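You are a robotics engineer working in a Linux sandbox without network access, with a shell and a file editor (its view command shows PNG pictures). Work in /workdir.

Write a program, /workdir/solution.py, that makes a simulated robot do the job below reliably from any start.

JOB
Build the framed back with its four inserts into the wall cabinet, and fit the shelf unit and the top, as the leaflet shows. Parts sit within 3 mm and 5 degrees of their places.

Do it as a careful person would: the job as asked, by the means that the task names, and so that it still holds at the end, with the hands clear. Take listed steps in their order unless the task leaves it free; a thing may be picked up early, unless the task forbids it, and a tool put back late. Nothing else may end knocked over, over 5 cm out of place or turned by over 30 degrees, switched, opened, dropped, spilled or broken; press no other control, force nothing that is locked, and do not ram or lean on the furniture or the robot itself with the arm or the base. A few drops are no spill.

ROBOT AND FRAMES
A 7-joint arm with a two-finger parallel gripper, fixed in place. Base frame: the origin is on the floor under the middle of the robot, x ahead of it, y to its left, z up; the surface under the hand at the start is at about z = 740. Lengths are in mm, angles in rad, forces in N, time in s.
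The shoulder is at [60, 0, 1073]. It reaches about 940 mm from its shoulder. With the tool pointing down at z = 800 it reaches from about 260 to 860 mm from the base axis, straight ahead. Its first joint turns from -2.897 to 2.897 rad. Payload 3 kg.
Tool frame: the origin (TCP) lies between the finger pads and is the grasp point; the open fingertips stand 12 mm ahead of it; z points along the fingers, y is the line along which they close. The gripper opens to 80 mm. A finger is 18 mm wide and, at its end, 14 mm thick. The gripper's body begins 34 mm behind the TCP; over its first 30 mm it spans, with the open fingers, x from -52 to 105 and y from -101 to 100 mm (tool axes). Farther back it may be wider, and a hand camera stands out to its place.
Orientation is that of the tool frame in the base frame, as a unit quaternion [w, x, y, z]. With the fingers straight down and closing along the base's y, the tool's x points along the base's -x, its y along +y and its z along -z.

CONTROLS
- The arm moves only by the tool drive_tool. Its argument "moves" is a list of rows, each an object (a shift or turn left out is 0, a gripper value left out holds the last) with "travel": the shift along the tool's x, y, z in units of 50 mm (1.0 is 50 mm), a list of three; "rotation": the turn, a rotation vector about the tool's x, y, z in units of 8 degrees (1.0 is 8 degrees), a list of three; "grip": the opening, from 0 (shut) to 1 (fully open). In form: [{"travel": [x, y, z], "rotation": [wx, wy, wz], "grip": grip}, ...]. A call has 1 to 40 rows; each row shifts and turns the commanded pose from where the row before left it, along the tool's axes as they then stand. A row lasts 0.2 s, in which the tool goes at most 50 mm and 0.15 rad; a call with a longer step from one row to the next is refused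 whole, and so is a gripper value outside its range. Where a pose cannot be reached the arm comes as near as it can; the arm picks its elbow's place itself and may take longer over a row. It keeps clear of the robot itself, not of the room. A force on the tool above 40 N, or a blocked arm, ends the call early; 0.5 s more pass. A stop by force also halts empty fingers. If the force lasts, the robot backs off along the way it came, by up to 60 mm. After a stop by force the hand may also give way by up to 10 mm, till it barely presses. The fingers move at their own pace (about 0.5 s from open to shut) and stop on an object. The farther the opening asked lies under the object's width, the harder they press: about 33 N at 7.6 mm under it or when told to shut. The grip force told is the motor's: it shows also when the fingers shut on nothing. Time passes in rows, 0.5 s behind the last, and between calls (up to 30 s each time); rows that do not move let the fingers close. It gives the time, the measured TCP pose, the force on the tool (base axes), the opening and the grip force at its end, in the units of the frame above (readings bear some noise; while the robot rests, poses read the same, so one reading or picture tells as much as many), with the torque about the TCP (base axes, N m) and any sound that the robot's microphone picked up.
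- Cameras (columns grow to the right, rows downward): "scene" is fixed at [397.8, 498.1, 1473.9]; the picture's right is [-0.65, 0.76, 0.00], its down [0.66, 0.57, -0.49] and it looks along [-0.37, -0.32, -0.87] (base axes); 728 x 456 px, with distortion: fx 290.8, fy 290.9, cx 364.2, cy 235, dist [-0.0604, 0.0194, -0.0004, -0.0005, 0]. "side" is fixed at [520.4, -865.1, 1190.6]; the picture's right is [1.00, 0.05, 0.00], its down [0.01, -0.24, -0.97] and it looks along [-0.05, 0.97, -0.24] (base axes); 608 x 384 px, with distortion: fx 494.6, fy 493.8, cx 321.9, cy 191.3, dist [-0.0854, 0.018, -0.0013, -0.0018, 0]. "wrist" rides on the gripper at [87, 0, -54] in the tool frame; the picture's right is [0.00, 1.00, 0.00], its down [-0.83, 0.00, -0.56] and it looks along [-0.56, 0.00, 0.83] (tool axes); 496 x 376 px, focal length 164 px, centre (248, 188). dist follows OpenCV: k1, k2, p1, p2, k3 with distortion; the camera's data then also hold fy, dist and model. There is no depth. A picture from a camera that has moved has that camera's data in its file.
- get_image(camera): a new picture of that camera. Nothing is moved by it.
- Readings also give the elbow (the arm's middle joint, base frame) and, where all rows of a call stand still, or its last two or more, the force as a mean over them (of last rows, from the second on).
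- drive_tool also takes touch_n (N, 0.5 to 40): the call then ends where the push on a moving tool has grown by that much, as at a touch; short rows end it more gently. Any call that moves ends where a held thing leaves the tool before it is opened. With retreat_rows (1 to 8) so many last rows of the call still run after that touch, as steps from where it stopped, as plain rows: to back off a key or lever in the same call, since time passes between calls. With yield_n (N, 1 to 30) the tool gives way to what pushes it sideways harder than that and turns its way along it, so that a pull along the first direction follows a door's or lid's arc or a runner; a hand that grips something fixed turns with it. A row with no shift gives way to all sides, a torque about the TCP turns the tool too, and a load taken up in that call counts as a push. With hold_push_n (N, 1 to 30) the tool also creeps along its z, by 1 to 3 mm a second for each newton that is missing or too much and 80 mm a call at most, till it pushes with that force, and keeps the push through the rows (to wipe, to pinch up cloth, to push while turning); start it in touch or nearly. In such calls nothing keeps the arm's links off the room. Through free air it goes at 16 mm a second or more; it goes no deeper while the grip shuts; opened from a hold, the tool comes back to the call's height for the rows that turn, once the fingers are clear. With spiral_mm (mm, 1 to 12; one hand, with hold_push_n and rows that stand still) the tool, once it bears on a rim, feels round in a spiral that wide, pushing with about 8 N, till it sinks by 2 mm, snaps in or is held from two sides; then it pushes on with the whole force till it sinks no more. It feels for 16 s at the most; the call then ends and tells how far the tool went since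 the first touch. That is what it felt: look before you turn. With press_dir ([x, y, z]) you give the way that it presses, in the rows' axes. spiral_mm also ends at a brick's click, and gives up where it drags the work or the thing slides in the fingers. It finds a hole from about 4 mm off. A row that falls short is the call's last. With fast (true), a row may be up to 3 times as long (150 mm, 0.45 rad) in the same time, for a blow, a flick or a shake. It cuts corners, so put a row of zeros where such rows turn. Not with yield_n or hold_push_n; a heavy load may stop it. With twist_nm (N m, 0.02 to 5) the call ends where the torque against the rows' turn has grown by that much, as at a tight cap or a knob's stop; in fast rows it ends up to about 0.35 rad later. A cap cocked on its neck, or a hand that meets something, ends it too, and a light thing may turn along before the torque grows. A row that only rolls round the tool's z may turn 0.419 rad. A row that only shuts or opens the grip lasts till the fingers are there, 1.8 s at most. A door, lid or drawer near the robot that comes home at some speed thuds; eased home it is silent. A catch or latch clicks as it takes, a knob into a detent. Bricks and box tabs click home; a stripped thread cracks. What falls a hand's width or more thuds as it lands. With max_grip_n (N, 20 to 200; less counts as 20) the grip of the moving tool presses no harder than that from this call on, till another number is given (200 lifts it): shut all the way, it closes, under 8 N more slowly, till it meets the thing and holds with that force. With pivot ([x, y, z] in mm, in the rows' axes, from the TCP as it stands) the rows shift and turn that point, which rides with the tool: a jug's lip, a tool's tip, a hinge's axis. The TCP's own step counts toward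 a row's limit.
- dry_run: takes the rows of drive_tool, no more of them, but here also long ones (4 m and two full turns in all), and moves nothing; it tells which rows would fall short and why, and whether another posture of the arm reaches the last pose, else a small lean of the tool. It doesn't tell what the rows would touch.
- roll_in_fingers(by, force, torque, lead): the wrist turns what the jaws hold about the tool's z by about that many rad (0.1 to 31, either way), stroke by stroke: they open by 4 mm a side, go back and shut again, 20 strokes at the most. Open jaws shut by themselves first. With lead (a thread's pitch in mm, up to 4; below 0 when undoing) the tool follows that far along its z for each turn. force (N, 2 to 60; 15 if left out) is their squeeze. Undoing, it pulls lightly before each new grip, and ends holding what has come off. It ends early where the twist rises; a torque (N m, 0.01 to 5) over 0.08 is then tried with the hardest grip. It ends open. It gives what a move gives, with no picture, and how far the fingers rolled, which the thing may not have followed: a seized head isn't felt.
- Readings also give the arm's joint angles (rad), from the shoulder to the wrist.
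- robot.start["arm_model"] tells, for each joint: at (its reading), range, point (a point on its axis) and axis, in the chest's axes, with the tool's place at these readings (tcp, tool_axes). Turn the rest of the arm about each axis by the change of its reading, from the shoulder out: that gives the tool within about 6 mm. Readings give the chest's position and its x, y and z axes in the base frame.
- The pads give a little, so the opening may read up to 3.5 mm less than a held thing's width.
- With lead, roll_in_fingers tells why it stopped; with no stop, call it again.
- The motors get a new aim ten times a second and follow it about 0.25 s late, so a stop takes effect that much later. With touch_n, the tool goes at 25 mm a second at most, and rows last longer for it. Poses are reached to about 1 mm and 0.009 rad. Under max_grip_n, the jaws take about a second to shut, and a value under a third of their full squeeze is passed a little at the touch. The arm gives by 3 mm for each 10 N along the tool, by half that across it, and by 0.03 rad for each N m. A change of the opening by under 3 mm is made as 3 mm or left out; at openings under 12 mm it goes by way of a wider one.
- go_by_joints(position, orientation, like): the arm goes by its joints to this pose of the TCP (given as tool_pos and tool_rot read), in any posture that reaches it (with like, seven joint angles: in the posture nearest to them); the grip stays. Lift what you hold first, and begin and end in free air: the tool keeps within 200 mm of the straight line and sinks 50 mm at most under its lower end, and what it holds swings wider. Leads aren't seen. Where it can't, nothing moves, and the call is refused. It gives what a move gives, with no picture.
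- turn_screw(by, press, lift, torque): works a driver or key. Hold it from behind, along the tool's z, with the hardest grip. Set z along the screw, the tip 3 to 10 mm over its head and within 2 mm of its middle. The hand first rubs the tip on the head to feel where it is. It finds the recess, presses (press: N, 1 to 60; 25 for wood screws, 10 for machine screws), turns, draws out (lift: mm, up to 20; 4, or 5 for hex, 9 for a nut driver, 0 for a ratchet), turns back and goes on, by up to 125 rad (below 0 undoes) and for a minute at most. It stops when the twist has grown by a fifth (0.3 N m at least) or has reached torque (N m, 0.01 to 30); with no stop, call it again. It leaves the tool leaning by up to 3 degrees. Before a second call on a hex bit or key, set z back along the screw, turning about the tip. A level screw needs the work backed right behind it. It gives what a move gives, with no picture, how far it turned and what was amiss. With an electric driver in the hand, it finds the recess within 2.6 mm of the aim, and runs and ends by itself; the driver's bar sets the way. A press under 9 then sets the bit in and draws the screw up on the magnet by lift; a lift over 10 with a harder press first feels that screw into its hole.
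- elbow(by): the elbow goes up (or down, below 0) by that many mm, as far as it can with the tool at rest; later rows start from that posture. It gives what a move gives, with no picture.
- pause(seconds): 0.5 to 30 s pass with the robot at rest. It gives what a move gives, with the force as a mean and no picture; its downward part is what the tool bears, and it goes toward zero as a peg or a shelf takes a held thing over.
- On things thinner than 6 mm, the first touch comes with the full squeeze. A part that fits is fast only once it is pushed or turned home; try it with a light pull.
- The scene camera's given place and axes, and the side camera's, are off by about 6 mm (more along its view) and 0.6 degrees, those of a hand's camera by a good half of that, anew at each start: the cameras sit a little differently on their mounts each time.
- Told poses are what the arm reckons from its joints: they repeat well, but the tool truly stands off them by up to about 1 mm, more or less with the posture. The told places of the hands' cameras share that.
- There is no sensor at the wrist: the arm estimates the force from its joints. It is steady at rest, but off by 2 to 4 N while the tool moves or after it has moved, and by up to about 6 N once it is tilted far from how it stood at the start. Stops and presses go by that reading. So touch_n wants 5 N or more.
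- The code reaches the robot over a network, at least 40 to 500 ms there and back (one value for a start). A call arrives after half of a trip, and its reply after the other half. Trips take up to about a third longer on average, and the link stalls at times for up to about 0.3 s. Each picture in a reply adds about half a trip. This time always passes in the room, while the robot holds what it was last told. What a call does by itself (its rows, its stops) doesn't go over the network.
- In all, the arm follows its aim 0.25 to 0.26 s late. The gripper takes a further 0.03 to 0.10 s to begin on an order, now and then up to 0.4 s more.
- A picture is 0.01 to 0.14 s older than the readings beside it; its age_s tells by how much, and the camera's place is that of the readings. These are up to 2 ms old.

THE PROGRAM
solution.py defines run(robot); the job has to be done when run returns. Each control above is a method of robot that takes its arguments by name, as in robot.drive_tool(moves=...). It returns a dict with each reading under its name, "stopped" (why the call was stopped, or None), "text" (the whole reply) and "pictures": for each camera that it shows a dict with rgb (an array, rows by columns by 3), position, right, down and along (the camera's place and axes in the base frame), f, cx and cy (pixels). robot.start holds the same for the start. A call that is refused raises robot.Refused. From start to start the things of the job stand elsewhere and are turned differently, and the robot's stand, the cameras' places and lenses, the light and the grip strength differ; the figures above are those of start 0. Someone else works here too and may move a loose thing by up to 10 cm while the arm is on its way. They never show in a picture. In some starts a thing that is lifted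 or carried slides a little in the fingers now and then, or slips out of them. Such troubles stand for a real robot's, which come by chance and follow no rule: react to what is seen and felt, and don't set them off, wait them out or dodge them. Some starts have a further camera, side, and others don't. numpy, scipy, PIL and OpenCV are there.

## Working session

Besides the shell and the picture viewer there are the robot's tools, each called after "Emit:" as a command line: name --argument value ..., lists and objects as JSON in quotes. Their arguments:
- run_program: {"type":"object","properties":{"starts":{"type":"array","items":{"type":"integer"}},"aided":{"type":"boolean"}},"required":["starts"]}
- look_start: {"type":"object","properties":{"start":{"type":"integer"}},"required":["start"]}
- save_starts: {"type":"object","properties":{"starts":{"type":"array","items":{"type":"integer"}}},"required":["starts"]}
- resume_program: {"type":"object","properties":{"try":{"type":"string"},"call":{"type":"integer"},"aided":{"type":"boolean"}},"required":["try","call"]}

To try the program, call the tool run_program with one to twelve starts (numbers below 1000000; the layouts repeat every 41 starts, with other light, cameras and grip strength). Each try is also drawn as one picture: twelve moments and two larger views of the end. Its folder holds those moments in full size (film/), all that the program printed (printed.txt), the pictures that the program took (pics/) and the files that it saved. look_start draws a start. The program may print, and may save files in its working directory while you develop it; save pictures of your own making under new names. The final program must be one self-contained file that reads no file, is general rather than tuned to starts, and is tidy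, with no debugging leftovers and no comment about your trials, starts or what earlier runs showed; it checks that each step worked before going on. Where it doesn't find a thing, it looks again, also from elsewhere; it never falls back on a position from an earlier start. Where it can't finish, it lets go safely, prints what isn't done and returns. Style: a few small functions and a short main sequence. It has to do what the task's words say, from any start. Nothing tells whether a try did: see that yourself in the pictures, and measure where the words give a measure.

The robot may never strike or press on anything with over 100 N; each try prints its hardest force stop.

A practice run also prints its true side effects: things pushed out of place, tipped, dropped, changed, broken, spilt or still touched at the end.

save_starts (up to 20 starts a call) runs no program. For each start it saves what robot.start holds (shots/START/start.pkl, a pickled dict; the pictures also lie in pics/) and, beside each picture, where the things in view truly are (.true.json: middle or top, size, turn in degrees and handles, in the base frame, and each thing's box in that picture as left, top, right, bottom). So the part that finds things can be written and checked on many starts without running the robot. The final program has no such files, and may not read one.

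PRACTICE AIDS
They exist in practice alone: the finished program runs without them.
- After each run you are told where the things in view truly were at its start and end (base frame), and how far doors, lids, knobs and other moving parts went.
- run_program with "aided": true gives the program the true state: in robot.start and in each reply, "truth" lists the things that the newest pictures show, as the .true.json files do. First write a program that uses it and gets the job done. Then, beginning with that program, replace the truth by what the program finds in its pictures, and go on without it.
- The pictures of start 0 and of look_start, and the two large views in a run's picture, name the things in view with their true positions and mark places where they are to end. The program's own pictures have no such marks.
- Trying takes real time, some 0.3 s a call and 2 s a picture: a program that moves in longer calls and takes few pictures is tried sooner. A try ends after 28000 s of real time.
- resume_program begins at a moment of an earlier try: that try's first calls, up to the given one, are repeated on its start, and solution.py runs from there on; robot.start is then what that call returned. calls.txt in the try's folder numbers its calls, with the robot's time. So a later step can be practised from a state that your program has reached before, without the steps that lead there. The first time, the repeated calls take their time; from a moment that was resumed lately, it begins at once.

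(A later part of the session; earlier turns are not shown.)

```bash
cd /workdir; cat src/b_vision.py
```

```text
# ---------------------------------------------------------------- vision

MOUNT = pose(86.6, 0, -54) @ pose(ry=-34.21) @ pose(rz=90)
FREE_ROWS = 298                     # the gripper's body hides the rows below
RESTING = (3, 3, 0.7, 0.15, 0.15, 1.5)      # how far off a guess may be, for a thing that stands on the bench
TUMBLED = (4, 4, 4, 6, 6, 3), (2, 2, 2, 3, 3, 1)      # and, in two rounds, for one that lies anyhow


class View:
    """A wrist picture, with the tool's pose and the camera's mount on it."""

    def __init__(self, picture, position, opening, mount):
        self.image = picture["rgb"].astype("f4")
        red, green = np.log(self.image[..., 0] + 25), np.log(self.image[..., 1] + 25)
        self.lightness, self.redness = (red + green) / 2, 2.5 * (red - green)
        self.f, self.centre = picture["f"], np.array([picture["cx"], picture["cy"]]) - 0.5
        axes = Rotation.from_matrix(np.transpose([picture[k] for k in ("right", "down", "along")])).as_matrix()
        self.tool = pose(*position)
        self.tool[:3, :3] = axes @ MOUNT[:3, :3].T
        self.mount = mount
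        self.free = np.zeros(self.lightness.shape, bool)
        self.free[5:FREE_ROWS, 5:-5] = True
        self.free &= ~self.cover([Thing(fingers(round(opening)), self.tool)], 3)

    def cover(self, things, margin=0):
        """The pixels in which the view shows any of some things, and those within a margin of them."""
        mask = np.zeros(self.lightness.shape, "u1")
        for thing in things:
            for box in thing.shape.hull:
                points = apply(inv(self.camera) @ thing.pose, list(itertools.product(*np.linspace(*box.T, 4).T)))
                if len(points := points[points[:, 2] > 10]):
                    cv2.fillConvexPoly(mask, cv2.convexHull(self.pixels(points).round().astype("i4")), 1)
        return cv2.dilate(mask, np.ones((2 * margin + 1,) * 2, "u1")) > 0

    @property
    def camera(self):
        return self.tool @ self.mount

    def pixels(self, points):
        return (self.centre + self.f * points[..., :2] / np.maximum(points[..., 2:], 1)).astype("f4")

    def frames(self, points):
        """Whether points, given in the camera's frame, fall within the picture and clear of the fingers."""
        u = self.pixels(points).clip(0, np.array(self.free.shape[::-1]) - 1).astype(int)
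        return (points[..., 2] > 15) & self.free[u[..., 1], u[..., 0]]

    def brightness(self, grid, red=False):
        """Log brightness, or redness, at a grid of points, and a weight that tells how well each is seen."""
        points = apply(inv(self.camera), grid)
        level = cv2.remap(self.redness if red else self.lightness, self.pixels(points), None, cv2.INTER_LINEAR)
        return level, self.frames(points) * 300 / (norm(points, axis=2) + 100)

    def unhidden(self, points, things):
        """Whether no thing stands between the camera and each point."""
        free = np.ones(len(points), bool)
        for thing in things:
            back = inv(thing.pose)
            eye = apply(back, self.camera[:3, 3])
            times = (thing.shape.boxes - eye[:, None]) / (apply(back, points[free]) - eye + 1e-9)[:, None, :, None]
            enter, leave = times.min(3).max(2), times.max(3).min(2)
            free[free] = ~((enter < leave) & (enter < 1) & (leave > 0)).any(1)
        return free


class Edges:
    """The samples of a thing's edges that a view shows, and how they move in it as the thing moves in a frame."""

    def __init__(self, view, thing, scene, frame):
        shape, to_camera = thing.shape, inv(view.camera) @ thing.pose
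        points = apply(to_camera, shape.points)
        stride = 1 + int(np.median(norm(points, axis=1)) / 170)
        i = np.flatnonzero(view.frames(points))[::stride]
        screens = [thing] + without(thing, scene)
        i = i[view.unhidden(apply(thing.pose, shape.points[i] + 0.03 * shape.outward[i]), screens)]
        self.view, self.edge, self.pixels, points = view, shape.edge[i], view.pixels(points[i]), points[i]
        along = view.pixels(points + to_camera[:3, :3].T[shape.axis[i]]) - self.pixels
        length = norm(along, axis=1) + 1e-9
        self.normal = along[:, ::-1] * (1, -1) / length[:, None]
        self.worth = np.minimum(length * stride / 1.5, 1)
        a, b = cKDTree(self.pixels).query_pairs(3, output_type="ndarray").T
        crowded = abs(((self.pixels[a] - self.pixels[b]) * self.normal[a]).sum(1)) > 0.25
        self.worth[np.r_[a[crowded], b[crowded]]] *= 0.15
        depth, to_frame = points[:, 2:], inv(frame) @ view.camera
        slope = view.f / depth * np.c_[self.normal, -(self.normal * points[:, :2] / depth).sum(1)]
        outward = shape.outward[i] @ thing.pose[:3, :3].T
        self.darker = np.sign((slope @ view.camera[:2, :3].T * outward[:, :2]).sum(1)) * (abs(outward[:, 2]) > 0.5)
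        slope = slope @ to_frame[:3, :3].T
        self.jacobian = np.c_[slope, np.radians(np.cross(apply(to_frame, points), slope))]

    def steps(self, reach):
        """Size and contrast of the picture's steps along each normal, every half pixel up to reach + 0.5.

        A level face is brighter than what lies beside it, so a step the other way counts for less.
        """
        across, profile = np.arange(-reach - 1, reach + 1.1, 0.5)[:, None] * self.normal[:, None], 0
        for side in (-1.2, 0, 1.2):
            at = ((self.pixels + side * self.normal[:, ::-1] * (1, -1))[:, None] + across).astype("f4")
            profile = profile + cv2.remap(self.view.image, at[..., 0], at[..., 1], cv2.INTER_CUBIC) / 3
        change = profile[:, 2:] - profile[:, :-2]
        size = norm(change, axis=2)
        wrong_way = change.sum(2) * self.darker[:, None] > 0
        return size, size / (norm(profile[:, 1:-1], axis=2) + 50) * np.where(wrong_way, 0.35, 1)

    def errors(self, tolerance=0.4, reach=2):
        """How far along each normal the nearest clear step lies, its weight, and how far it confirms the sample."""
        size, contrast = self.steps(reach)
        at = np.arange(-reach, reach + 0.1, 0.5)
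        contrast = contrast[:, 1:-1] * (size[:, 1:-1] >= size[:, :-2]) * (size[:, 1:-1] > size[:, 2:])
        row, k = np.arange(len(size)), (contrast * np.exp(-2 * (at / reach) ** 2)).argmax(1)
        before, peak, after = size[row, k], size[row, k + 1], size[row, k + 2]
        error = at[k] + (0.25 * (before - after) / np.minimum(before - 2 * peak + after, -1e-6)).clip(-0.5, 0.5)
        distinct = (contrast[row, k] / 0.08 - 0.25).clip(0, 1)
        variance = 0.25 ** 2 + 0.1 ** 2 * np.bincount(self.edge, self.worth * distinct)[self.edge]
        weight = self.worth * distinct ** 2 / variance / (1 + (error / tolerance) ** 2) ** 2
        return error, weight, self.worth * distinct / (1 + (error / 0.7) ** 4)


def in_sight(thing, views, scene):
    """Whether some views should show a good part of a thing's edges."""
    return sum(Edges(view, thing, scene, np.eye(4)).worth.sum() for view in views) > 60


def vote(sets, sigma):
    """The shift, of about sigma at most, that lays the most edge samples on steps in the pictures."""
    jacobian, worth = np.concatenate([e.jacobian for e in sets]), np.concatenate([e.worth for e in sets])
    reach = int(min(24, 2.5 * norm(jacobian * sigma, axis=1).max())) + 1
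    table = np.concatenate([e.steps(reach)[1] for e in sets])
    table = worth[:, None] * table / (table + 0.15)
    table[:, (0, -1)] = 0
    rows, dice = np.arange(len(table))[::1 + len(table) // 500], np.random.default_rng(0)
    best = np.zeros((1, 6))
    for spread, count in ((1, 3000), (0.3, 30), (0.1, 30), (0.04, 20)):
        tries = np.r_[best, np.repeat(best, count, 0) + spread * dice.normal(size=(len(best) * count, 6))]
        cells = (2 * (tries * sigma) @ jacobian[rows].T + 2 * reach + 1.5).astype(int).clip(0, table.shape[1] - 1)
        merit = table[rows, cells].sum(1) * (1 - 0.004 * np.square(tries).sum(1))
        best = tries[np.argsort(-merit)[:30]]
    return best[0] * sigma


def fit(thing, views, scene, sigma=RESTING, frame=None, carried=()):
    """Move a thing's model onto its edges in the views; sigma tells how far off it may be along the frame's axes.

    The edges of things that it carries may help. Returns the share of the visible edges that the pictures confirm.
    """
    start, shift, score, prior = thing.pose, np.zeros(6), 0, np.diag(1 / np.square(sigma))
    frame = pose(*thing.middle) if frame is None else frame
    for turn in range(5):
        sets = [e for view in views for t in (thing, *carried) if len((e := Edges(view, t, scene, frame)).edge)]
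        if not sets:
            return 0
        if turn == 0:
            shift = vote(sets, np.array(sigma))
        else:
            jacobian = np.concatenate([e.jacobian for e in sets])
            error, weight, confirmed = np.hstack([e.errors(1.6 / turn) for e in sets])
            shift += np.linalg.solve(prior + jacobian.T * weight @ jacobian, jacobian.T @ (weight * error) - prior @ shift)
            score = confirmed.sum() / (3 + sum(e.worth.sum() for e in sets))
        thing.pose = frame @ pose(*shift) @ inv(frame) @ start
    return score


def slipped(load, views, scene, slide, pivot, proof):
    """Place in the hand of a flat part that may have slid down or pivoted, by at most so much.

    It is seen edge-on, so only its cross edges tell. The upper ones, which no background can mimic, must give some proof.
    """
    shape, view, pads = load.shape, views[-1], pose(*inv(load.place)[:3, 3])
    i = (shape.axis == 1) & (abs(shape.points[:, 1]) < 5.2) & (shape.points[:, 0] * load.place[0, 0] > -20)
    i[i] = view.unhidden(apply(load.pose, shape.points[i] + 0.03 * shape.outward[i]), [load])
    upper = shape.points[i, 2] > shape.middle[2]
    if upper.all() or not upper.any():
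        return load.place
    slips = np.array(list(itertools.product(np.arange(-slide, 0.8, 0.25), np.linspace(-pivot, pivot, min(10 * pivot, 120) + 1))))
    places = load.place @ pads @ np.array([pose(z=z, ry=turn) for z, turn in slips]) @ inv(pads)
    points = shape.points[i] @ places[:, :3, :3].transpose(0, 2, 1) + places[:, None, :3, 3]
    u, evidence = view.pixels(apply(inv(view.mount), points)), 1
    for image in (cv2.blur(np.log(v.image + 20), (3, 1)) for v in views):
        fine = cv2.filter2D(image, -1, np.array([-1, -1, -1, 5, 6, 0, -6, -5, 1, 1, 1])[:, None] / 12)
        step = norm(cv2.remap(fine, u, None, cv2.INTER_CUBIC), axis=2)
        evidence = np.minimum(evidence, step / (step + 0.15))
    clear = view.unhidden(apply(view.tool, points).reshape(-1, 3) - (0, 0, 4), scene).reshape(points.shape[:2])
    evidence = np.where(clear & (u[..., 1] < FREE_ROWS + 8), evidence, 0.25)
    top, bottom = evidence[:, upper].mean(1), evidence[:, ~upper].mean(1)
    merit = top + bottom / 2 - abs(slips) @ (0.003, 0.008)
    best, still = merit.argmax(), (abs(slips) <= (0.5, 0.3)).all(1)
    gain = top[best] - top[still].max()
    print("   slip", slips[best], "%.2f %.2f %+.2f" % (top[best], bottom[best], gain))
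    return places[best] if gain > proof else load.place


def brightness_slopes(views, corner, size, cell, height, red):
    """Which way it grows brighter on a level plane: as the views agree, and by the darkest that any of them shows."""
    def slope(level, scale):
        level = cv2.GaussianBlur(level, (0, 0), 0.7)
        both = np.array([cv2.Sobel(level, -1, 1, 0), cv2.Sobel(level, -1, 0, 1)])
        return both / (norm(both, axis=0) + scale)

    x, y = np.meshgrid(np.arange(size) * cell, np.arange(size) * cell)
    grid = np.dstack([x + corner[0], y + corner[1], np.full(x.shape, height)])
    total, count, darkest = 0, 0.3, np.float32(6)
    for view in views:
        level, weight = view.brightness(grid, red)
        total, count = total + weight * slope(level, 0.3), count + weight
        darkest = np.where(weight > 0, np.minimum(darkest, level), darkest)
    return (total / count + slope(darkest, 1) * (count > 0.9)) / 2


def outline(shape, rest):
    """Points on the rims of the faces that look up as the shape lies, and their directions into these faces."""
    faces = shape.outward[:, :, None] * rest[:3, :3].T
    upper = faces[np.arange(len(faces)), faces[:, :, 2].argmax(1)]
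    sideways = faces.sum(1) - upper
    beside = shape.points + 0.1 * sideways @ rest[:3, :3]
    above = shape.points[:, None] + np.outer(np.arange(2, 80, 4), rest[2, :3])
    keep = np.flatnonzero((upper[:, 2] > 0.4) & (distance(beside, shape.hull) > 0.05)
                          & (distance(above, shape.hull).min(1) > 0))
    edges = [keep[shape.edge[keep] == edge] for edge in np.unique(shape.edge[keep])]
    keep = np.concatenate([e[np.linspace(0, len(e) - 1, int(1.5 * len(e) ** 0.5) + 1).astype(int)] for e in edges])
    return apply(rest, shape.points[keep]), -sideways[keep, :2] / norm(sideways[keep, :2], axis=1, keepdims=True)


def candidates(shape, rest, views, centre, radius):
    """Likely poses of a shape that lies as in rest, but shifted and turned: where its outline fits the views."""
    rest = pose(*-apply(rest, shape.middle)[:2]) @ rest
    points, inward = outline(shape, rest)
    cell = 5.0 if shape.radius > 220 else 3.0
    margin, size = int(shape.radius / cell) + 2, int(2 * radius / cell) + 1
    corner = np.asarray(centre[:2]) - radius
    heights, level = np.unique(2 * (points[:, 2] / 2).round(), return_inverse=True)
    slopes = [brightness_slopes(views, corner - margin * cell, size + 2 * margin, cell, h, shape in CHERRY) for h in heights]
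    best, best_yaw = np.zeros((2, size, size), "i2")
    for yaw in range(0, 360, 2):
        turn = pose(rz=yaw)[:2, :2].T
        spots = (points[:, :2] @ turn / cell).round().astype(int) + margin
        maps, total = {}, np.zeros_like(best)
        for (x, y), k, way in zip(spots, level, inward @ turn):
            key = (k, *way.round(2))
            if key not in maps:
                maps[key] = (100 * np.tensordot(way, slopes[k], 1)).astype("i2")
            total += maps[key][y:y + size, x:x + size]
        best_yaw[total > best] = yaw
        best = np.maximum(best, total)
    for _ in range(7):
        _, peak, _, (x, y) = cv2.minMaxLoc(best)
        place = pose(*corner + cell * np.array([x, y]), rz=best_yaw[y, x])
        footprint = cv2.convexHull(((apply(place, points)[:, :2] - corner) / cell).round().astype("i4"))
        cv2.polylines(cv2.fillConvexPoly(best, footprint, 0), [footprint], True, 0, 3)
        yield peak / 100 / len(points), place @ rest


def traces(view, shape, scene):
    """For each pixel: 1 where it has a shape's colour, 0 where something else explains that, and down to -1 where it has not."""
    bench = view.cover([Thing(BENCH_TOP, first(FURNITURE, scene).pose)])
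    level, middle, spread = (view.redness, 0.58, 0.12) if shape in CHERRY else (view.redness + view.lightness, 0.5, 0.25)
    colour = ((level - np.median(level[bench & view.free & ~view.cover(scene, 3)]) - middle) / spread).clip(-1, 1)
    alike = [thing for thing in scene if shape not in CHERRY or thing.shape in (*CHERRY, FURNITURE, LEAFLET)]
    weight = np.where(colour > 0, bench & ~view.cover(alike, 2), np.where(view.cover(scene), 0.3, 1))
    return (colour * weight * view.free).astype("f4")


class Silhouettes:
    """How well the silhouette of a shape covers its traces in some views, whichever way it lies."""

    def __init__(self, shape, views, scene):
        self.shape, self.dice = shape, np.random.default_rng(0)
        self.tables = [(view, traces(view, shape, scene)) for view in views]
        points = self.dice.uniform(shape.low - 0.5, shape.high + 0.5, (40000, 3))
        points = points[abs(distance(points, shape.hull)) < 0.5][:300]
        self.normals = 100 * (distance(points[:, None] + 0.01 * np.eye(3), shape.hull) - distance(points, shape.hull)[:, None])
        self.points = points - shape.middle

    def overlap(self, middles, turns, unknown=0):
        """The traces that the shape covers in each of many poses, and the whole area that it covers."""
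        covered = area = 0
        for view, table in self.tables:
            at, axes = apply(inv(view.camera), middles), view.camera[:3, :3].T @ turns
            facing = (-(at / norm(at, axis=1, keepdims=True))[:, None] @ axes)[:, 0] @ self.normals.T
            found = cv2.remap(table, view.pixels(self.points @ axes.transpose(0, 2, 1) + at[:, None]), None, cv2.INTER_LINEAR)
            covered += (np.where(found, found, unknown) * facing.clip(0)).sum(1)
            area += facing.clip(0).sum(1)
        return covered, area

    def likeness(self, place):
        return 0.1 + 0.7 * np.divide(*self.overlap(apply(place, [self.shape.middle]), place[None, :3, :3], 0.3))[0]

    def search(self, centre, radius):
        """The poses near a point that cover the most, found by climbing from many random ones."""
        middles = self.dice.uniform((-radius, -radius, 0), (radius, radius, 90), (200, 300, 3)) + (*centre[:2], BENCH)
        hits = sum(cv2.remap(table, view.pixels(apply(inv(view.camera), middles)), None, 0) for view, table in self.tables)
        middles = middles.reshape(-1, 3)[np.argsort(-hits.ravel())[:2000], None]
        turns = Rotation.random(2000, self.dice).as_matrix()[:, None]
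        arms = np.sqrt(np.square(self.points).sum(1).mean() - np.square(self.points).mean(0))
        for count, step in zip(np.geomspace(200, 10, 24).astype(int), np.geomspace(9, 0.7, 24)):
            middles[..., 2] = np.maximum(middles[..., 2], BENCH - (turns[:, :, 2] @ self.points.T).min(2))
            merit = self.overlap(middles.reshape(-1, 3), turns.reshape(-1, 3, 3))[0].reshape(len(middles), -1)
            chains = np.argsort(-merit.max(1))[:count]
            middles, turns = middles[chains, merit[chains].argmax(1), None], turns[chains, merit[chains].argmax(1), None]
            moves = step * self.dice.normal(size=(count, 14, 6)) * self.dice.uniform(size=(count, 14, 1)) * (np.arange(14) > 0)[:, None]
            middles = middles + moves[..., :3]
            turns = turns @ Rotation.from_rotvec(moves[..., 3:].reshape(-1, 3) / arms).as_matrix().reshape(count, 14, 3, 3)
        return [pose(*middle, *Rotation.from_matrix(turn).as_rotvec(degrees=True)) @ pose(*-self.shape.middle)
                for middle, turn in zip(middles[:, 0], turns[:, 0])]
```

```bash
cd /workdir; cat src/g_placing.py src/h_main.py
```

```text
# ---------------------------------------------------------------- fitting in

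BACK = -46                          # the middle plane of the framed back, in the carcass's frame
FRAME = [(BOTTOM_RAIL, [pose(0, BACK, 7)]),
         (STILE, [pose(-132, BACK, 26, rz=180), pose(132, BACK, 26)])]
FILLING = [(MUNTIN, [pose(0, BACK, 26)]),
           (INSERT, [pose(-65.5, BACK, 31), pose(65.5, BACK, 31)]),
           (MID_RAIL, [pose(0, BACK, 95)]),
           (SHELF, [pose(67, 6.2, 10)]),
           (MUNTIN, [pose(0, BACK, 112)]),
           (INSERT, [pose(-65.5, BACK, 117), pose(65.5, BACK, 117)]),
           (TOP_RAIL, [pose(0, BACK, 181)]),
           (TOP, [pose(0, 0, 205)])]
STAYED, PUSHED = (0.6, 0.6, 0.4, 0.01, 0.01, 0.15), (3, 3, 0.6, 0.01, 0.01, 1)      # how far off the carcass may be
NUDGES = ((0, 0), (0, -0.9), (0, 0.7), (1, -0.3)), ((0, 0), (-1, 0.4), (0, -1.5), (2.5, -0.3), (-2.5, 0))


def refit(thing, view, scene, tight, loose, frame=None):
    """Fit a thing that has probably stayed put; the loose fit counts only where it is clearly a better one."""
    moved, others = Thing(thing.shape, thing.pose), without(thing, scene)
    before = thing.pose  # dev
    score, moved_score = fit(thing, [view], others, tight, frame), fit(moved, [view], others, loose, frame)
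    F = pose(*thing.middle) if frame is None else frame  # dev
    print("   fit %s %.2f" % (thing.name, score), offset(F, thing.pose @ inv(before) @ F), "%.2f" % moved_score, offset(F, moved.pose @ inv(before) @ F))
    if moved_score > score + 0.04:
        thing.pose = moved.pose
    return max(score, moved_score)


def edge_on(load):
    """Whether a load is held by its faces, so that the camera lies in its plane."""
    return abs(load.place[1, 1]) > 0.9


def track_load(load, view, scene):
    """Bring the load's place in the hand up to date."""
    pads = load.pose @ pose(*inv(load.place)[:3, 3])
    if load.shape in FLAT and edge_on(load):
        before = load.place  # dev
        fit(load, [view], scene, (0.01, 0.5, 0.01, 0.3, 0.01, 0.3), pads)
        print("   held", offset(before, load.place))
    elif load.shape in RAILS and edge_on(load):
        refit(load, view, scene, (0.01, 0.5, 0.2, 0.3, 0.1, 0.3), (0.01, 0.5, 5, 0.3, 2.5, 0.3), pads)
    else:
        refit(load, view, scene, (0.7, 0.7, 0.7, 0.7, 0.7, 0.3), (1.5, 1.5, 5, 3, 3, 0.5), pose(*pads[:3, 3]))


def observe(arm, seat, scene, *earlier, slide=0, pivot=0, proof=0.12):
    """Take a picture and update the load and what its seat is in; a flat load may have slid or pivoted by so much."""
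    view, base, screens = arm.look(), seat.carrier, scene + [arm.load]
    if pivot and arm.load.shape in FLAT and edge_on(arm.load):
        arm.load.place = slipped(arm.load, [*earlier, view], scene, slide, pivot, proof)
    track_load(arm.load, view, scene)
    view.as_expected = True
    if base and not in_cabinet(seat):
        fit(base, [view], screens, STAYED, carried=riders(base, scene))
    elif base and seat.shape is not TOP and in_sight(base, [view], screens):
        view.as_expected = refit(base, view, screens, STAYED, PUSHED) > 0.35
    return view


def glimpsed(carcass, view, scene):
    """Whether a view past the held top shows the carcass by the parts in it. It is too poor to tell a slight shift."""
    known = carcass.pose
    there = fit(carcass, [view], scene, (1.2, 1.2, 0.6, 0.01, 0.01, 0.3), carried=riders(carcass, scene)) > 0.42
    print("   glimpse", there, offset(known, carcass.pose))
    if not there or norm(offset(known, carcass.pose)[:2]) < 2.5:
        carcass.pose = known
    return there


def origin(seat):
    """The frame at a seat that has the axes of what the seat is in."""
    return (seat.carrier.pose if seat.carrier else np.eye(4)) @ pose(*seat.place[:3, 3])


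def misplaced(part, seat):
    """How far a part is off a seat."""
    return offset(origin(seat), part.pose @ inv(seat.pose) @ origin(seat))


def at(z, x=0, y=0, rx=0, ry=0, rz=0):
    """A point on the way in, as an offset from the seat."""
    return np.array([x, y, z, rx, ry, rz], float)


def in_cabinet(thing):
    return bool(thing.carrier) and thing.carrier.shape is CARCASS


def gate(height, to, x=0, y=0):
    """A leg past a narrow place at a height, with two halts before it for the arm to settle."""
    return [at(z, x, y) for z in (height + 7, height + 4, to)]


def legs(seat):
    """The way into a seat, as lists of points; the first leg only leads to the start."""
    shape, out, stiles = seat.shape, np.sign(seat.place[0, 3]), 181 - seat.place[2, 3]
    if not in_cabinet(seat):
        return [[at(26)], gate(11, -3)]
    if shape in (BOTTOM_RAIL, TOP_RAIL):    # in from behind, one end first
        return [[at(15, -2, -22, rz=3)], [at(15, -2, -10, rz=3), at(15, 1.5, -10, rz=3), at(15, 1.5, -4), at(15, 0.5, 0.5)],
                [at(14), at(2 + 4 * (shape is TOP_RAIL))], [at(-3)]]
    if shape is STILE:                      # into the groove, then along it to the mortise
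        return [[at(26, -3 * out)], gate(11, 7, -3 * out), [at(7, out), at(-3, out / 2)]]
    if shape is MID_RAIL:
        return [[at(106, -2.5, -4.7, -30, 3)], [at(55)], gate(11, -3)]
    if shape is INSERT and stiles > 100:    # into the stile's groove, then outward past the muntin's tenon
        return [[at(167, -2 * out)], gate(150, 145, -2 * out), [at(90, out)] + gate(75, 70, out), [at(59, out)], gate(6, -3)]
    if shape is INSERT:
        return [[at(92, out / 2)], gate(75, 70, out / 2), [at(59, out / 2)], gate(6, -3)]
    if shape is SHELF:
        return [[at(24, -4)], gate(4, -3)]
    return [[at(26)], gate(11 if shape is MUNTIN else 8, -3)]


def waypoint(seat, point):
    """A part's pose at a point of its way in. The back can tip backward, so its parts keep a little to the front."""
    return origin(seat) @ pose(*point + at(0, y=0.15 * (seat.place[1, 3] == BACK))) @ inv(origin(seat)) @ seat.pose


def height_left(load, seat):
    """How far the highest point of the load's lower side is above its seat."""
    corners = list(itertools.product(*np.c_[load.shape.low, load.shape.high]))
    now, seated = (apply(inv(origin(seat)) @ thing.pose, corners)[:, 2] for thing in (load, seat))
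    return (now - seated)[seated < seated.min() + 1].max()


def jiggle(arm, seat):
    """Work the load to and fro under a light push."""
    shifts = [(0, 0), (0, -1.4), (1.8, -0.5), (0, 1), (-1.8, -0.5), (0, -1.4), (0, 0.8), (0, 0)]
    arm.slide(*[pose(*origin(seat)[:3, :3] @ (x, y, -2)) @ arm.aim for x, y in shifts], step=1.5)


def follow(arm, leg, nudge, seat):
    """Take the load along a leg of its way in, up to where it meets something; returns how far it falls short."""
    for point in leg:
        for attempt in range(2):
            stopped = steer(arm, waypoint(seat, point + nudge), touch_n=8)
            height = misplaced(arm.load, seat)[2]
            print("   at", point + nudge, misplaced(arm.load, seat), "STOP" if stopped else "")
            if not stopped or height < point[2] + 2:
                break
            if height < 1.3 or height > 13 or attempt:
                return height - leg[-1][2]
            jiggle(arm, seat)
    return height - leg[-1][2]


def get_through(arm, leg, nudges, seat, scene):
    """Follow a leg to its end; where the load is held up, back off and try a little to the side."""
    goal = leg[-1][2]
    narrow = goal > 0 and seat.shape in FLAT
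    for nudge in nudges:
        short = follow(arm, leg, at(0, *nudge), seat)
        observe(arm, seat, scene, slide=0.5, pivot=7 * (narrow and seat.shape is INSERT and short > 0.7), proof=0.07)
        left = max(height_left(arm.load, seat), goal + 1)
        print("   end", misplaced(arm.load, seat), "left %.1f" % height_left(arm.load, seat))
        if left < max(0, goal) + 2.3 and not (narrow and short > 1.05):
            return True
        print("   RETRY")
        arm.slide(raised(arm.aim, 8))
        ahead = [point for point in leg if point[2] < left]
        leg = gate(left, 0, *ahead[0][:2])[:2] + ahead
    return False


def thread(arm, seat, scene):
    """Work the middle rail between the stiles: one end first, and leaning so that its tenons' corners find the grooves."""
    for y in (0, -1.2, 0.8, -2.4):
        for z, x, tilt in ((106, -2.5, 3), (90.3, -2.5, 3), (90.3, 1.3, 3), (84.3, 1.3, 0), (75, 0.3, 0)):
            steer(arm, waypoint(seat, at(z, x, y - 4.7, -30, tilt)), touch_n=6)
        landed = misplaced(arm.load, seat)[2]
        for point in (at(-0.3, 0, -3.2, -30), at(-1.5, 0, -2, -30), at(-6.5, 0, 0.6), at(-8.5, 0, 0.2)):
            steer(arm, waypoint(seat, point + at(landed, 0, y)), touch_n=12)
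        observe(arm, seat, scene)
        print("   thread %.1f" % landed, misplaced(arm.load, seat), "left %.1f" % height_left(arm.load, seat))
        if height_left(arm.load, seat) < 76.5:
            return True
        print("   RETRY")
        arm.slide(raised(arm.aim, 25), step=8)
    return False


def approach(arm, seat, start, scene, shaken):
    """Bring the load to the start of its way in, measuring it and the carcass as it comes down.

    A load that has been held up has probably pivoted in the fingers. The top would hide the carcass, so it comes down before it.
    """
    height = max(40, 240 - seat.place[2, 3] - start[2]) if in_cabinet(seat) else 25
    for _ in range(3):
        grasp = inv(arm.load.place)
        joints = descent(seat.pose @ grasp, height + 20, arm, scene, waypoint(seat, start) @ grasp)
        aside = solve(pose(*130 * scene[0].pose[:3, 1]) @ link_poses(joints)[-1], joints)
        peeking = seat.shape is TOP and in_cabinet(seat) and aside is not None
        travel(arm, aside if peeking else joints, scene)
        view = arm.look()
        arm.slide(raised(arm.aim, -20))
        view = observe(arm, seat, scene, view, slide=26, pivot=30 if shaken else 12, proof=-1 if shaken else 0.12)
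        if glimpsed(scene[0], view, scene + [arm.load]) if peeking else view.as_expected:
            arm.lag[:] = 0
            arm.slide(*[waypoint(seat, start + at(z)) @ inv(arm.load.place) for z in (height, 12)], step=25, touch_n=10)
            view = arm.look() if seat.shape in FLAT else view
            arm.slide(raised(arm.aim, -12), touch_n=10)
            return observe(arm, seat, scene, view, slide=14, pivot=5)
        find_again(arm, scene[0], scene)
    raise Trouble("the carcass is not seen from above")


def insert(arm, seat, scene, shaken=False):
    """Take the load into its seat, or else draw it out, measure it anew and try once more; returns whether it is in."""
    (start,), *way = legs(seat)
    for again, nudges in enumerate(NUDGES):
        if again:
            print("! withdraw")
            arm.slide(raised(arm.aim, max(0, BENCH + (250 if in_cabinet(seat) else 60) - arm.load.pose[2, 3])), step=15)
        approach(arm, seat, start, scene, shaken or again)
        threaded = seat.shape is not MID_RAIL or not in_cabinet(seat) or thread(arm, seat, scene)
        if threaded and all(get_through(arm, leg, nudges, seat, scene) for leg in way):
            return True
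    return False


def redness(part, view, scene):
    """How red most of a flat part's face is, as far as a view shows it."""
    x, z = np.meshgrid(*[np.linspace(-0.6, 0.6, 8)] * 2)
    y = np.full_like(x, 1.1 * np.sign(apply(inv(part.pose), view.camera[:3, 3])[1]))
    grid = apply(part.pose, part.shape.middle + np.dstack([x, y, z]) * (part.shape.high - part.shape.middle))
    level, weight = view.brightness(grid, red=True)
    seen = (weight.ravel() > 0) & view.unhidden(grid.reshape(-1, 3), scene)
    return np.percentile(level.ravel()[seen], 20) if seen.any() else np.nan


def inspect(arm, part, scene):
    """Look at the cabinet from before or behind, from up to four places; returns whether a part is seen in its seat."""
    carcass, choices = scene[0], []
    for heading, pitch in itertools.product((-90, -60, -120, 90, 60, 120)[:3 if part.shape is SHELF else 6], (-30, -10)):
        tool = carcass.pose @ pose(part.place[0, 3] / 2, BACK, 270, rz=heading) @ pose(x=-90, ry=pitch) @ DOWN
        cost, joints = reach(tool, 0, arm.opening, scene)
        if joints is not None:
            choices.append((cost + (pitch + 30) / 5 + abs(abs(heading) - 90) / 15 + abs(joints - arm.joints).max(), joints))
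    for _, joints in sorted(choices, key=lambda choice: choice[0])[:4]:
        with contextlib.suppress(Unreachable):
            travel(arm, joints, scene)
            view, known = arm.look(), carcass.pose
            fit(carcass, [view], scene, (3, 3, 1, 0.01, 0.01, 0.7))
            twin = Thing(part.shape, part.pose)
            score = fit(twin, [view], without(part, scene), (0.6, 0.6, 0.6, 0.3, 0.3, 0.2))
            print("   seen %.2f" % score, misplaced(twin, part), offset(known, carcass.pose))
            there = score > 0.33
            if part.shape is INSERT:
                there = redness(part, view, scene) > redness(first(STILE, scene), view, scene) + 0.15
            miss, carcass.pose = norm(twin.middle - part.middle), known
            if there and miss < 3:
                return True
    return False


def put_back(arm, scene):
    """Come down with the load to where it was taken from, or near there, and let go."""
    arm.slide(raised(arm.aim, max(0, BENCH + 250 - arm.load.pose[2, 3])), step=15)
    home = arm.home
    for seat in itertools.chain([home], () if home.carrier else spots(home, LIES[lie(home.pose)], scene)):
        if reach(seat.pose @ inv(arm.load.place), 90, arm.opening, scene)[1] is not None:
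            if not insert(arm, seat, scene, shaken=True):
                arm.slide(raised(arm.aim, -20), step=5, touch_n=8)
            return release(arm, seat, scene)
    raise Trouble(f"there is no place to put the {arm.load.name} down")


def remeasure(arm, tool, scene):
    """Measure the carcass with an empty hand, from above a pose of the tool."""
    travel(arm, descent(tool, BENCH + 290 - tool[2, 3], arm, scene), scene)
    refit(scene[0], arm.look(), scene, STAYED, PUSHED)


def recover(arm, scene):
    """Find the part that has slipped out of the fingers: at its old place or under the hand."""
    part, arm.load = arm.load, None
    print("! dropped", part.name, "at", part.middle, "home", arm.home.middle)
    if norm((part.middle - arm.home.middle)[:2]) < 60:
        part.place, part.carrier = arm.home.place, arm.home.carrier
    else:
        part.place, part.carrier = raised(part.pose, BENCH - part.middle[2]), None
    scene.append(part)
    arm.slide(raised(arm.pose, 60))
    find_again(arm, part, scene)


def install(arm, shape, seats, scene):
    """Put a part of a shape into one of the seats. A fallen one is stood up first; one that does not go in is taken anew."""
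    for _ in range(7):
        try:
            seat = fetch(arm, shape, seats, scene)
            part = arm.load
            if not insert(arm, seat, scene):
                print("! put back")
                tool = arm.aim
                put_back(arm, scene)
                if in_cabinet(seat):
                    remeasure(arm, tool, scene)
                continue
            release(arm, seat, scene)
        except Dropped:
            recover(arm, scene)
            continue
        if in_cabinet(seat):
            if inspect(arm, part, scene):
                return
            raise Trouble(f"the {part.name} is not seen in its place")
        print("! stood up", part.name, lie(part.pose))
    raise Trouble(f"the {NAMES[shape]} does not go in")


# ---------------------------------------------------------------- the job

def open_seats(shape, places, scene):
    return vacant([Thing(shape, place, scene[0]) for place in places], scene)


def make_room(arm, steps, scene):
    """Shift in good time the parts that the hand could not get at later."""
    later = list(scene)
    for seat in [seat for shape, places in steps for seat in open_seats(shape, places, scene)]:
        for _ in range(3):
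            part, hold = choose_part(seat.shape, [seat], later)
            plan = not hold and not part.carrier and choose_shift(part, [seat], scene, later)
            try:
                if not plan or shift(arm, plan, scene):
                    break
            except Dropped:
                recover(arm, scene)
        later = without(part, later) + [seat]


def build(arm, steps, scene):
    for shape, places in steps:
        while seats := open_seats(shape, places, scene):
            install(arm, shape, seats, scene)


def give_up(arm, scene, trouble):
    """Put down what the hand holds, lift the hand clear and tell what is left to do."""
    with contextlib.suppress(Trouble, arm.robot.Refused):
        if arm.load:
            put_back(arm, scene)
    with contextlib.suppress(Trouble, arm.robot.Refused):
        if arm.load:
            arm.slide(raised(arm.aim, BENCH - arm.load.middle[2]), step=5, touch_n=6)
            release(arm, Thing(arm.load.shape, arm.load.pose), scene)
        arm.slide(raised(arm.pose, 60), step=15)
    left = [NAMES[shape] for shape, places in FRAME + FILLING for _ in (open_seats(shape, places, scene) if scene else places)]
    print(f"Not done, as {trouble}. Still to fit: {', '.join(left) or 'nothing'}.")


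def run(robot):
    arm, scene = Arm(robot), []
    try:
        survey(arm, scene)
        build(arm, FRAME, scene)
        make_room(arm, FILLING, scene)
        build(arm, FILLING, scene)
    except (Trouble, robot.Refused) as trouble:
        give_up(arm, scene, trouble)
```

```bash
cd /workdir; cat src/f_handling.py src/c_arm.py
```

```text
# ---------------------------------------------------------------- picking up

def steer(arm, target, **options):
    """Bring the load, or else the tool, to a pose, making good what the moves before missed by."""
    held = arm.load.place if arm.load else np.eye(4)
    tool = pose(*arm.lag) @ target @ inv(held)
    stopped = arm.slide(tool, step=np.clip(norm((tool - arm.aim)[:3, 3]) / 4, 1.5, 6), **options)
    if not stopped:
        arm.lag = (arm.lag + 0.6 * (target - arm.pose @ held)[:3, 3]).clip(-1, 1) * (1, 1, 0)
    return stopped


def sight(part, views, scene, sigma):
    """Fit a part that waits. One in a rack is seen edge-on, so the rack and its neighbours tell where it is."""
    if part.carrier:
        fit(part.carrier, views, scene, np.multiply(sigma, 0.6), carried=riders(part.carrier, scene))
        return fit(Thing(part.shape, part.pose), views, without(part, scene), (0.2, 0.5, 0.2, 0.5, 0.1, 0.3))
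    return fit(part, views, scene, sigma)


def look_at(arm, point, heading, scene):
    """A close view of a point from one side, as a list that is empty if the hand has no room there."""
    for height in (100, 170, 250):
        if (joints := reach(pose(*point, rz=heading) @ pose(-70, 0, height) @ DOWN, 0, arm.opening, scene, 3)[1]) is not None:
            with contextlib.suppress(Unreachable):
                travel(arm, joints, scene)
                return [arm.look()]
    return []


def side_view(arm, rail, scene):
    """A view across a rail, which shows both its ends."""
    across = np.degrees(np.arctan2(rail.pose[1, 0], rail.pose[0, 0])) + 90
    across += 180 * (np.cos(np.radians(across - bearing(rail.middle))) < 0)
    return look_at(arm, rail.middle, across, scene) or look_at(arm, rail.middle, across + 180, scene)


def falls(thing, views, scene, radius):
    """Guesses at where a thing is now: by its outline as it stands or lies level, and by its silhouette as it lies anyhow."""
    shape, silhouettes = thing.shape, Silhouettes(thing.shape, views, scene)
    ways = (4,) if shape in FLAT else (0, 4) if shape in RAILS else (0, 4, 5) if shape is SHELF else (0,)
    rests = [raised(resting(shape, LIES[way]), BENCH + z) for way in ways for z in (0, 14)[:1 + (shape in RAILS + FLAT)]]
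    places = [place for rest in rests for _, place in candidates(shape, rest, views, thing.middle, radius)]
    places += silhouettes.search(thing.middle, radius) + [thing.pose] * bool(thing.carrier)
    return [(silhouettes.likeness(place), place) for place in places]


def strayed(views, scene, least):
    """The things that are loose on the bench and not where some views should show them."""
    shown = [t for t in scene if t.shape in (CARCASS, *GRIPS) and not t.carrier and in_sight(t, views, scene)]
    scores = [fit(Thing(t.shape, t.pose), views, without(t, scene), (1.5, 1.5, 0.7, 0.15, 0.15, 0.5)) for t in shown]
    print("   watch", [(t.name, round(float(s), 2)) for t, s in zip(shown, scores)])
    return [t for t, score in zip(shown, scores) if score < least]


def relocate(arm, thing, views, radius, known, scene, least):
    """Find a thing among the known ones in some views, and measure it closely if it has fallen; returns whether it is found."""
    if sight(thing, views, known, RESTING) > 0.7:
        return True
    found = Thing(thing.shape, thing.pose)
    if not locate(found, falls(found, views, known, radius), views, known, least - 0.1):
        return False
    print("! found again", thing.name, offset(thing.pose, found.pose), found.pose[2, :3])
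    if found.pose[2, 2] < 0.999 or thing.shape in FLAT:
        headings = bearing(found.middle) + np.arange(0, 360, 90)
        views = views[-3:] + [view for heading in headings for view in look_at(arm, found.middle, heading, scene)]
        if not locate(found, [(0.6, found.pose)] + falls(found, views, known, thing.shape.radius / 2), views, known, least):
            return False
        print("! measured", thing.name, offset(thing.pose, found.pose), found.pose[2, :3])
    thing.carrier, thing.pose = None if lie(found.pose) else thing.carrier, found.pose
    return True


def find_again(arm, thing, scene):
    """Look for a thing and any that it has knocked: around the place where it was, and then from farther off."""
    azimuth, radius, views = bearing(thing.middle), min(norm((thing.middle - SHOULDER)[:2]), 660), []
    for turn, height, search, least in ((0, 320, 220, 1.15), (20, 400, 350, 1.05), (45, 400, 700, 0.95)):
        for side in (-1, 0, 1):
            for joints in itertools.islice(postures(viewpoint(azimuth - side * turn, radius, height, 70 * side)), 1):
                with contextlib.suppress(Unreachable):
                    travel(arm, joints, scene)
                    views.append(arm.look())
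                    views[-1].free &= ~views[-1].cover([arm.load] if arm.load else [], 3)
        lost = [thing] + strayed(views, without(thing, scene), 0.5)
        known = [t for t in scene if t not in lost]
        for one in sorted(lost, key=lambda t: -t.shape.radius):
            known += [one] * relocate(arm, one, views, search, known, scene, least if one is thing else 1.15)
        if thing in known:
            return
    raise Trouble(f"the {thing.name} is not found")


def seize(arm, part, hold, scene):
    """Close the fingers on a part and return True, or else find anew what was not in its place."""
    arm.grip(hold.opening)
    views = side_view(arm, part, scene) if part.shape in RAILS and not part.carrier else []
    travel(arm, hold.joints, scene)
    arm.lag[:] = 0
    views.append(arm.look())
    before = part.pose  # dev
    score, lost = sight(part, views, scene, RESTING), strayed(views[-1:], scene, 0.3)
    print("   far fit %.2f" % score, offset(before, part.pose))
    if score > 0.5 and not lost and not arm.slide(raised(part.pose @ hold.grasp @ hold.lean, 40), step=10, touch_n=15):
        views.append(arm.look())
        before = part.pose  # dev
        sight(part, views, scene, (1, 1, 0.7, 0.15, 0.15, 0.5))
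        score = fit(Thing(part.shape, part.pose), views[-1:], without(part, scene), (0.3, 0.5, 0.3, 0.3, 0.1, 0.3))
        print("   near fit %.2f" % score, offset(before, part.pose))
        if score > 0.3 and not steer(arm, part.pose @ hold.grasp @ hold.lean, touch_n=15):
            arm.grip(0)
            missed = offset(part.pose @ hold.grasp @ hold.lean, arm.pose)
            print("   gripped", arm.opening, missed)
            if -2.5 < arm.opening - hold.width < 2.5 + 12 * abs(hold.lean[1, 2]):
                arm.load, arm.home = part, Thing(part.shape, part.place, part.carrier)
                part.place, part.carrier = inv(hold.grasp @ pose(missed[0], 0, missed[2], ry=missed[4])), arm
                scene.remove(part)
                return True
            arm.grip(hold.opening)
    arm.slide(link_poses(hold.joints)[-1])
    for thing in lost or [part]:
        find_again(arm, thing, scene)
    return False


def release(arm, seat, scene):
    """Open the fingers and draw them off upward till they are above the load, which stays in a seat."""
    part, arm.load = arm.load, None
    arm.grip(ajar(arm.opening))
    part.place, part.carrier = seat.place, seat.carrier
    scene.append(part)
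    arm.slide(raised(arm.pose, 30), step=10)
    arm.slide(raised(arm.aim, max(50, apply(part.pose, part.shape.points)[:, 2].max() + 25 - arm.aim[2, 3])))


def shift(arm, plan, scene):
    """Drag or carry a part to another spot on the bench; returns whether the hand got hold of it."""
    part, hold, spot, height = plan
    print("   shift", part.name, round(hold.cost, 1), offset(DOWN, hold.grasp), offset(np.eye(4), hold.lean), offset(part.pose, spot.pose), height)
    if not seize(arm, part, hold, scene):
        return False
    goal = raised(spot.pose, np.clip(part.middle[2] - spot.middle[2], -1, 1)) @ inv(part.place)
    arm.slide(raised(arm.aim, height or 90), step=10)
    if height:
        arm.slide(raised(goal, height), raised(goal, -1 * (height > 1)), step=6, touch_n=12)
    else:
        insert(arm, spot, scene)
    release(arm, Thing(part.shape, part.pose), scene)
    return True


def rake(arm, part, scene):
    """Draw a part that the fingers cannot get round into the open, by pressing on it."""
    before = part.pose
    find_again(arm, part, scene)
    if norm(offset(before, part.pose)) > 8:
        return
    if not (plan := choose_stroke(part, without(part, scene))):
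        raise Trouble(f"the hand cannot get at the {part.name}")
    joints, start, stroke = plan
    print("! rake", part.name, start[:3, 3], stroke)
    arm.grip(0)
    travel(arm, joints, scene)
    arm.slide(raised(start, 3), step=10, touch_n=8)
    arm.slide(*[arm.aim] * 10, pose(*stroke) @ arm.aim, step=3, hold_push_n=8)
    arm.slide(raised(arm.aim, 80), step=20)
    part.place, part.carrier = pose(*stroke / 2) @ part.pose, None
    find_again(arm, part, scene)


def fetch(arm, shape, seats, scene):
    """Pick up a part of a shape, after shifting it if it lies badly; returns the seat that the hold suits."""
    for _ in range(6):
        part, hold = choose_part(shape, seats, scene)
        if not hold and not part.carrier and (plan := choose_shift(part, seats, scene, scene)):
            shift(arm, plan, scene)
            continue
        hold = hold or choose_hold(part, seats, without(part, scene), 28)
        if not hold:
            rake(arm, part, scene)
            continue
        print("   hold", part.name, round(hold.cost, 1), offset(DOWN, hold.grasp), offset(np.eye(4), hold.lean))
        if seize(arm, part, hold, scene):
            arm.slide(raised(arm.aim, 30), step=10, touch_n=20)
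            arm.slide(raised(arm.aim, 60))
            for thing in (part, arm.home, hold.seat) if lie(hold.seat.pose) == 1 else ():
                thing.place = thing.place @ resting(shape, LIES[1])         # the same either way up
            return hold.seat
    raise Trouble(f"the {NAMES[shape]} cannot be picked up")


# ---------------------------------------------------------------- arm

DOWN = pose(ry=180)                 # fingers down, camera looking along +x
SHOULDER = np.array([60.0, 0.0, 1073.0])
LINKS = [pose(rx=twist) @ pose(x=a, z=d) for a, d, twist in
         ((0, 0, 0), (0, 0, -90), (0, 316, 90), (82.5, 0, 90), (-82.5, 384, -90), (0, 0, 90), (88, 0, 90))]
FLANGE = pose(z=207, rz=135)
JOINT_SIGN = np.array([1, 1, 1, -1, 1, -1, 1])
JOINT_ZERO = np.array([0, 0, 0, 0, 0, np.pi, np.pi / 4])
JOINT_LOW = np.array([-2.85, -1.71, -2.85, 0.6, -2.85, -0.56, -3.63])
JOINT_HIGH = np.array([2.78, 1.71, 2.85, 3.02, 2.85, 3.11, 2.06])
ARM_BALLS = {3: [(0, 0, 0, 75), (-82, 95, 0, 62)],
             4: [(0, 0, -260, 62), (0, 0, -220, 62), (0, 50, -180, 52), (0, 75, -140, 42), (0, 85, -100, 42),
                 (0, 85, -55, 45), (0, 70, 0, 62), (0, -4, 0, 58)],
             5: [(45, 0, 0, 55), (88, 35, 0, 48), (88, -15, 0, 48)],
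             6: [(0, 0, 70, 46), (0, 0, 95, 46), (35, 35, 82, 35), (52, 52, 85, 28)]}


def link_poses(joints):
    """The frames of the seven links and, last, of the tool."""
    frames, T = [], pose(*SHOULDER)
    for link, angle in zip(LINKS, joints * JOINT_SIGN + JOINT_ZERO):
        c, s = np.cos(angle), np.sin(angle)
        T = T @ link @ np.array([[c, -s, 0, 0], [s, c, 0, 0], [0, 0, 1, 0], [0, 0, 0, 1]])
        frames.append(T)
    return np.array(frames + [T @ FLANGE])


def solve(tool, joints):
    """The joint angles nearest to the given ones that put the tool there, or None; the elbow must not go far back."""
    for _ in range(25):
        frames = link_poses(joints)
        at = frames[-1]
        error = np.r_[(tool - at)[:3, 3] / 300, cv2.Rodrigues(tool[:3, :3] @ at[:3, :3].T)[0].ravel()]
        if abs(error).max() < 2e-4:
            return joints if frames[3, 0, 3] > -45 else None
        axes = frames[:7, :3, 2] * JOINT_SIGN[:, None]
        J = np.c_[np.cross(axes, at[:3, 3] - frames[:7, :3, 3]) / 300, axes].T
        step = J.T @ np.linalg.solve(J @ J.T + 1e-4 * np.eye(6), error)
        joints = np.clip(joints + step * min(1, 0.5 / abs(step).max()), JOINT_LOW, JOINT_HIGH)
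    return None


def bearing(point):
    return np.degrees(np.arctan2(point[1] - SHOULDER[1], point[0] - SHOULDER[0]))


def postures(tool, swivels=(0, 0.6, -0.6, 1.2, -1.2)):
    """Joint angles for a tool pose: with the elbow up, then with it more and more to the side."""
    wrist = apply(tool, (0, 0, -207))
    span, shoulder = norm(wrist - SHOULDER), apply(inv(tool), SHOULDER)
    for swivel in swivels if np.hypot(shoulder[2] + 207, norm(shoulder[:2]) - 88) < 717 else ():
        lean = (span - 480) / 350
        seed = np.array([np.radians(bearing(wrist)) - swivel * (0.8 - 0.4 * lean), lean + 0.2 * abs(swivel), swivel,
                         2.4 - 1.4 * lean, 0, 1, 0])
        seed[6] = (np.radians(offset(link_poses(seed)[-1], tool)[5]) + 3.93) % (2 * np.pi) - 3.93
        joints = solve(tool, np.clip(seed, JOINT_LOW, JOINT_HIGH))
        if joints is not None:
            yield joints


def between(start, end, step, turn):
    """Poses along the straight way from start to end, at most step and turn apart."""
    way = offset(start, end)
    count = int(max(norm(way[:3]) / step, norm(way[3:]) / turn)) + 1
    return [start @ pose(*way * k / count) for k in range(1, count + 1)]


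def gap(a, b, limit=40):
    """Distance between two things, as far as it is under the limit."""
    least = limit
    for one, other in ((a, b), (b, a)):
        points = apply(inv(other.pose) @ one.pose, one.shape.points)
        near = ((points > other.shape.low - least) & (points < other.shape.high + least)).all(1)
        least = distance(points[near], other.shape.boxes).min(initial=least)
    return least


def hand_room(tool, opening, scene, load=None):
    """How near the hand and its load come to the bench or a thing."""
    moving = [Thing(hand(round(opening)), tool)] + ([Thing(load.shape, tool @ load.place)] if load else [])
    least = min(40, *(apply(m.pose, m.shape.points)[:, 2].min() - BENCH for m in moving))
    for mover, thing in itertools.product(moving, scene):
        if least > -5 and norm(mover.middle - thing.middle) < mover.shape.radius + thing.shape.radius + least:
            least = gap(mover, thing, least)
    return least


def arm_room(joints, scene):
    """How near the arm's links come to the bench or a thing."""
    frames = link_poses(joints)
    centres = np.concatenate([apply(frames[k], np.array(balls)[:, :3]) for k, balls in ARM_BALLS.items()])
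    radii = np.concatenate(list(ARM_BALLS.values()))[:, 3]
    distances = [centres[:, 2] - BENCH] + [distance(apply(inv(t.pose), centres), t.shape.hull) for t in scene]
    return (distances - radii).min()


class Arm:
    """The robot's controls in terms of poses: pose is where the tool is, aim where it was told to be."""

    def __init__(self, robot):
        self.robot, self.mount, self.lag = robot, MOUNT.copy(), np.zeros(3)
        self.load = self.home = None
        self.read(robot.start)
        self.aim = self.pose

    def read(self, reply):
        self.joints, self.opening = np.array(reply["joint angles"]), reply["gripper_width"]
        self.pose = pose(*reply["tool_pos"])
        self.pose[:3, :3] = Rotation.from_quat(reply["tool_rot"], scalar_first=True).as_matrix()
        if self.load and self.opening < 1.5:
            self.aim = self.pose
            raise Dropped(f"the {self.load.name} slipped out of the fingers")
        return reply["stopped"]

    def look(self):
        self.read(self.robot.pause(seconds=0.5))
        picture = self.robot.get_image(camera="wrist")["pictures"]["wrist"]
        view = View(picture, self.pose[:3, 3], self.opening, self.mount)
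        self.pose = view.tool
        return view

    def grip(self, opening):
        """Set the fingers, and again if a stop has halted them."""
        for _ in range(3):
            if not self.read(self.robot.drive_tool(moves=[{"grip": opening / 80}])):
                return
            self.aim = self.pose
        raise Trouble("the fingers are blocked")

    def slide(self, *targets, step=40, **options):
        """Go straight from target to target; returns why the arm stopped early, if it did."""
        way = [self.aim]
        for target in targets:
            way += between(way[-1], target, step, min(6, 2 * step))
        rows = [{"travel": list(d[:3] / 50), "rotation": list(d[3:] / 8)} for d in map(offset, way, way[1:])]
        for k in range(0, len(rows), 40):
            if stopped := self.read(self.robot.drive_tool(moves=rows[k:k + 40], **options)):
                self.aim, self.lag = self.pose, np.zeros(3)
                return stopped
        self.aim = way[-1]
        return None

    def swing(self, joints):
        """Go to a posture by the joints, in shorter swings if the robot refuses a long one."""
        tool = link_poses(joints)[-1]
        turn = Rotation.from_matrix(tool[:3, :3]).as_quat(scalar_first=True)
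        try:
            stopped = self.read(self.robot.go_by_joints(position=list(tool[:3, 3]), orientation=list(turn), like=list(joints)))
        except self.robot.Refused as refusal:
            if abs(joints - self.joints).max() < 0.8:
                raise Unreachable(f"the arm cannot go there: {refusal}") from None
            self.swing((self.joints + joints) / 2)
            return self.swing(joints)
        self.aim = self.pose if stopped else tool
        if stopped:
            raise Trouble(f"the arm was stopped: {stopped}")
```

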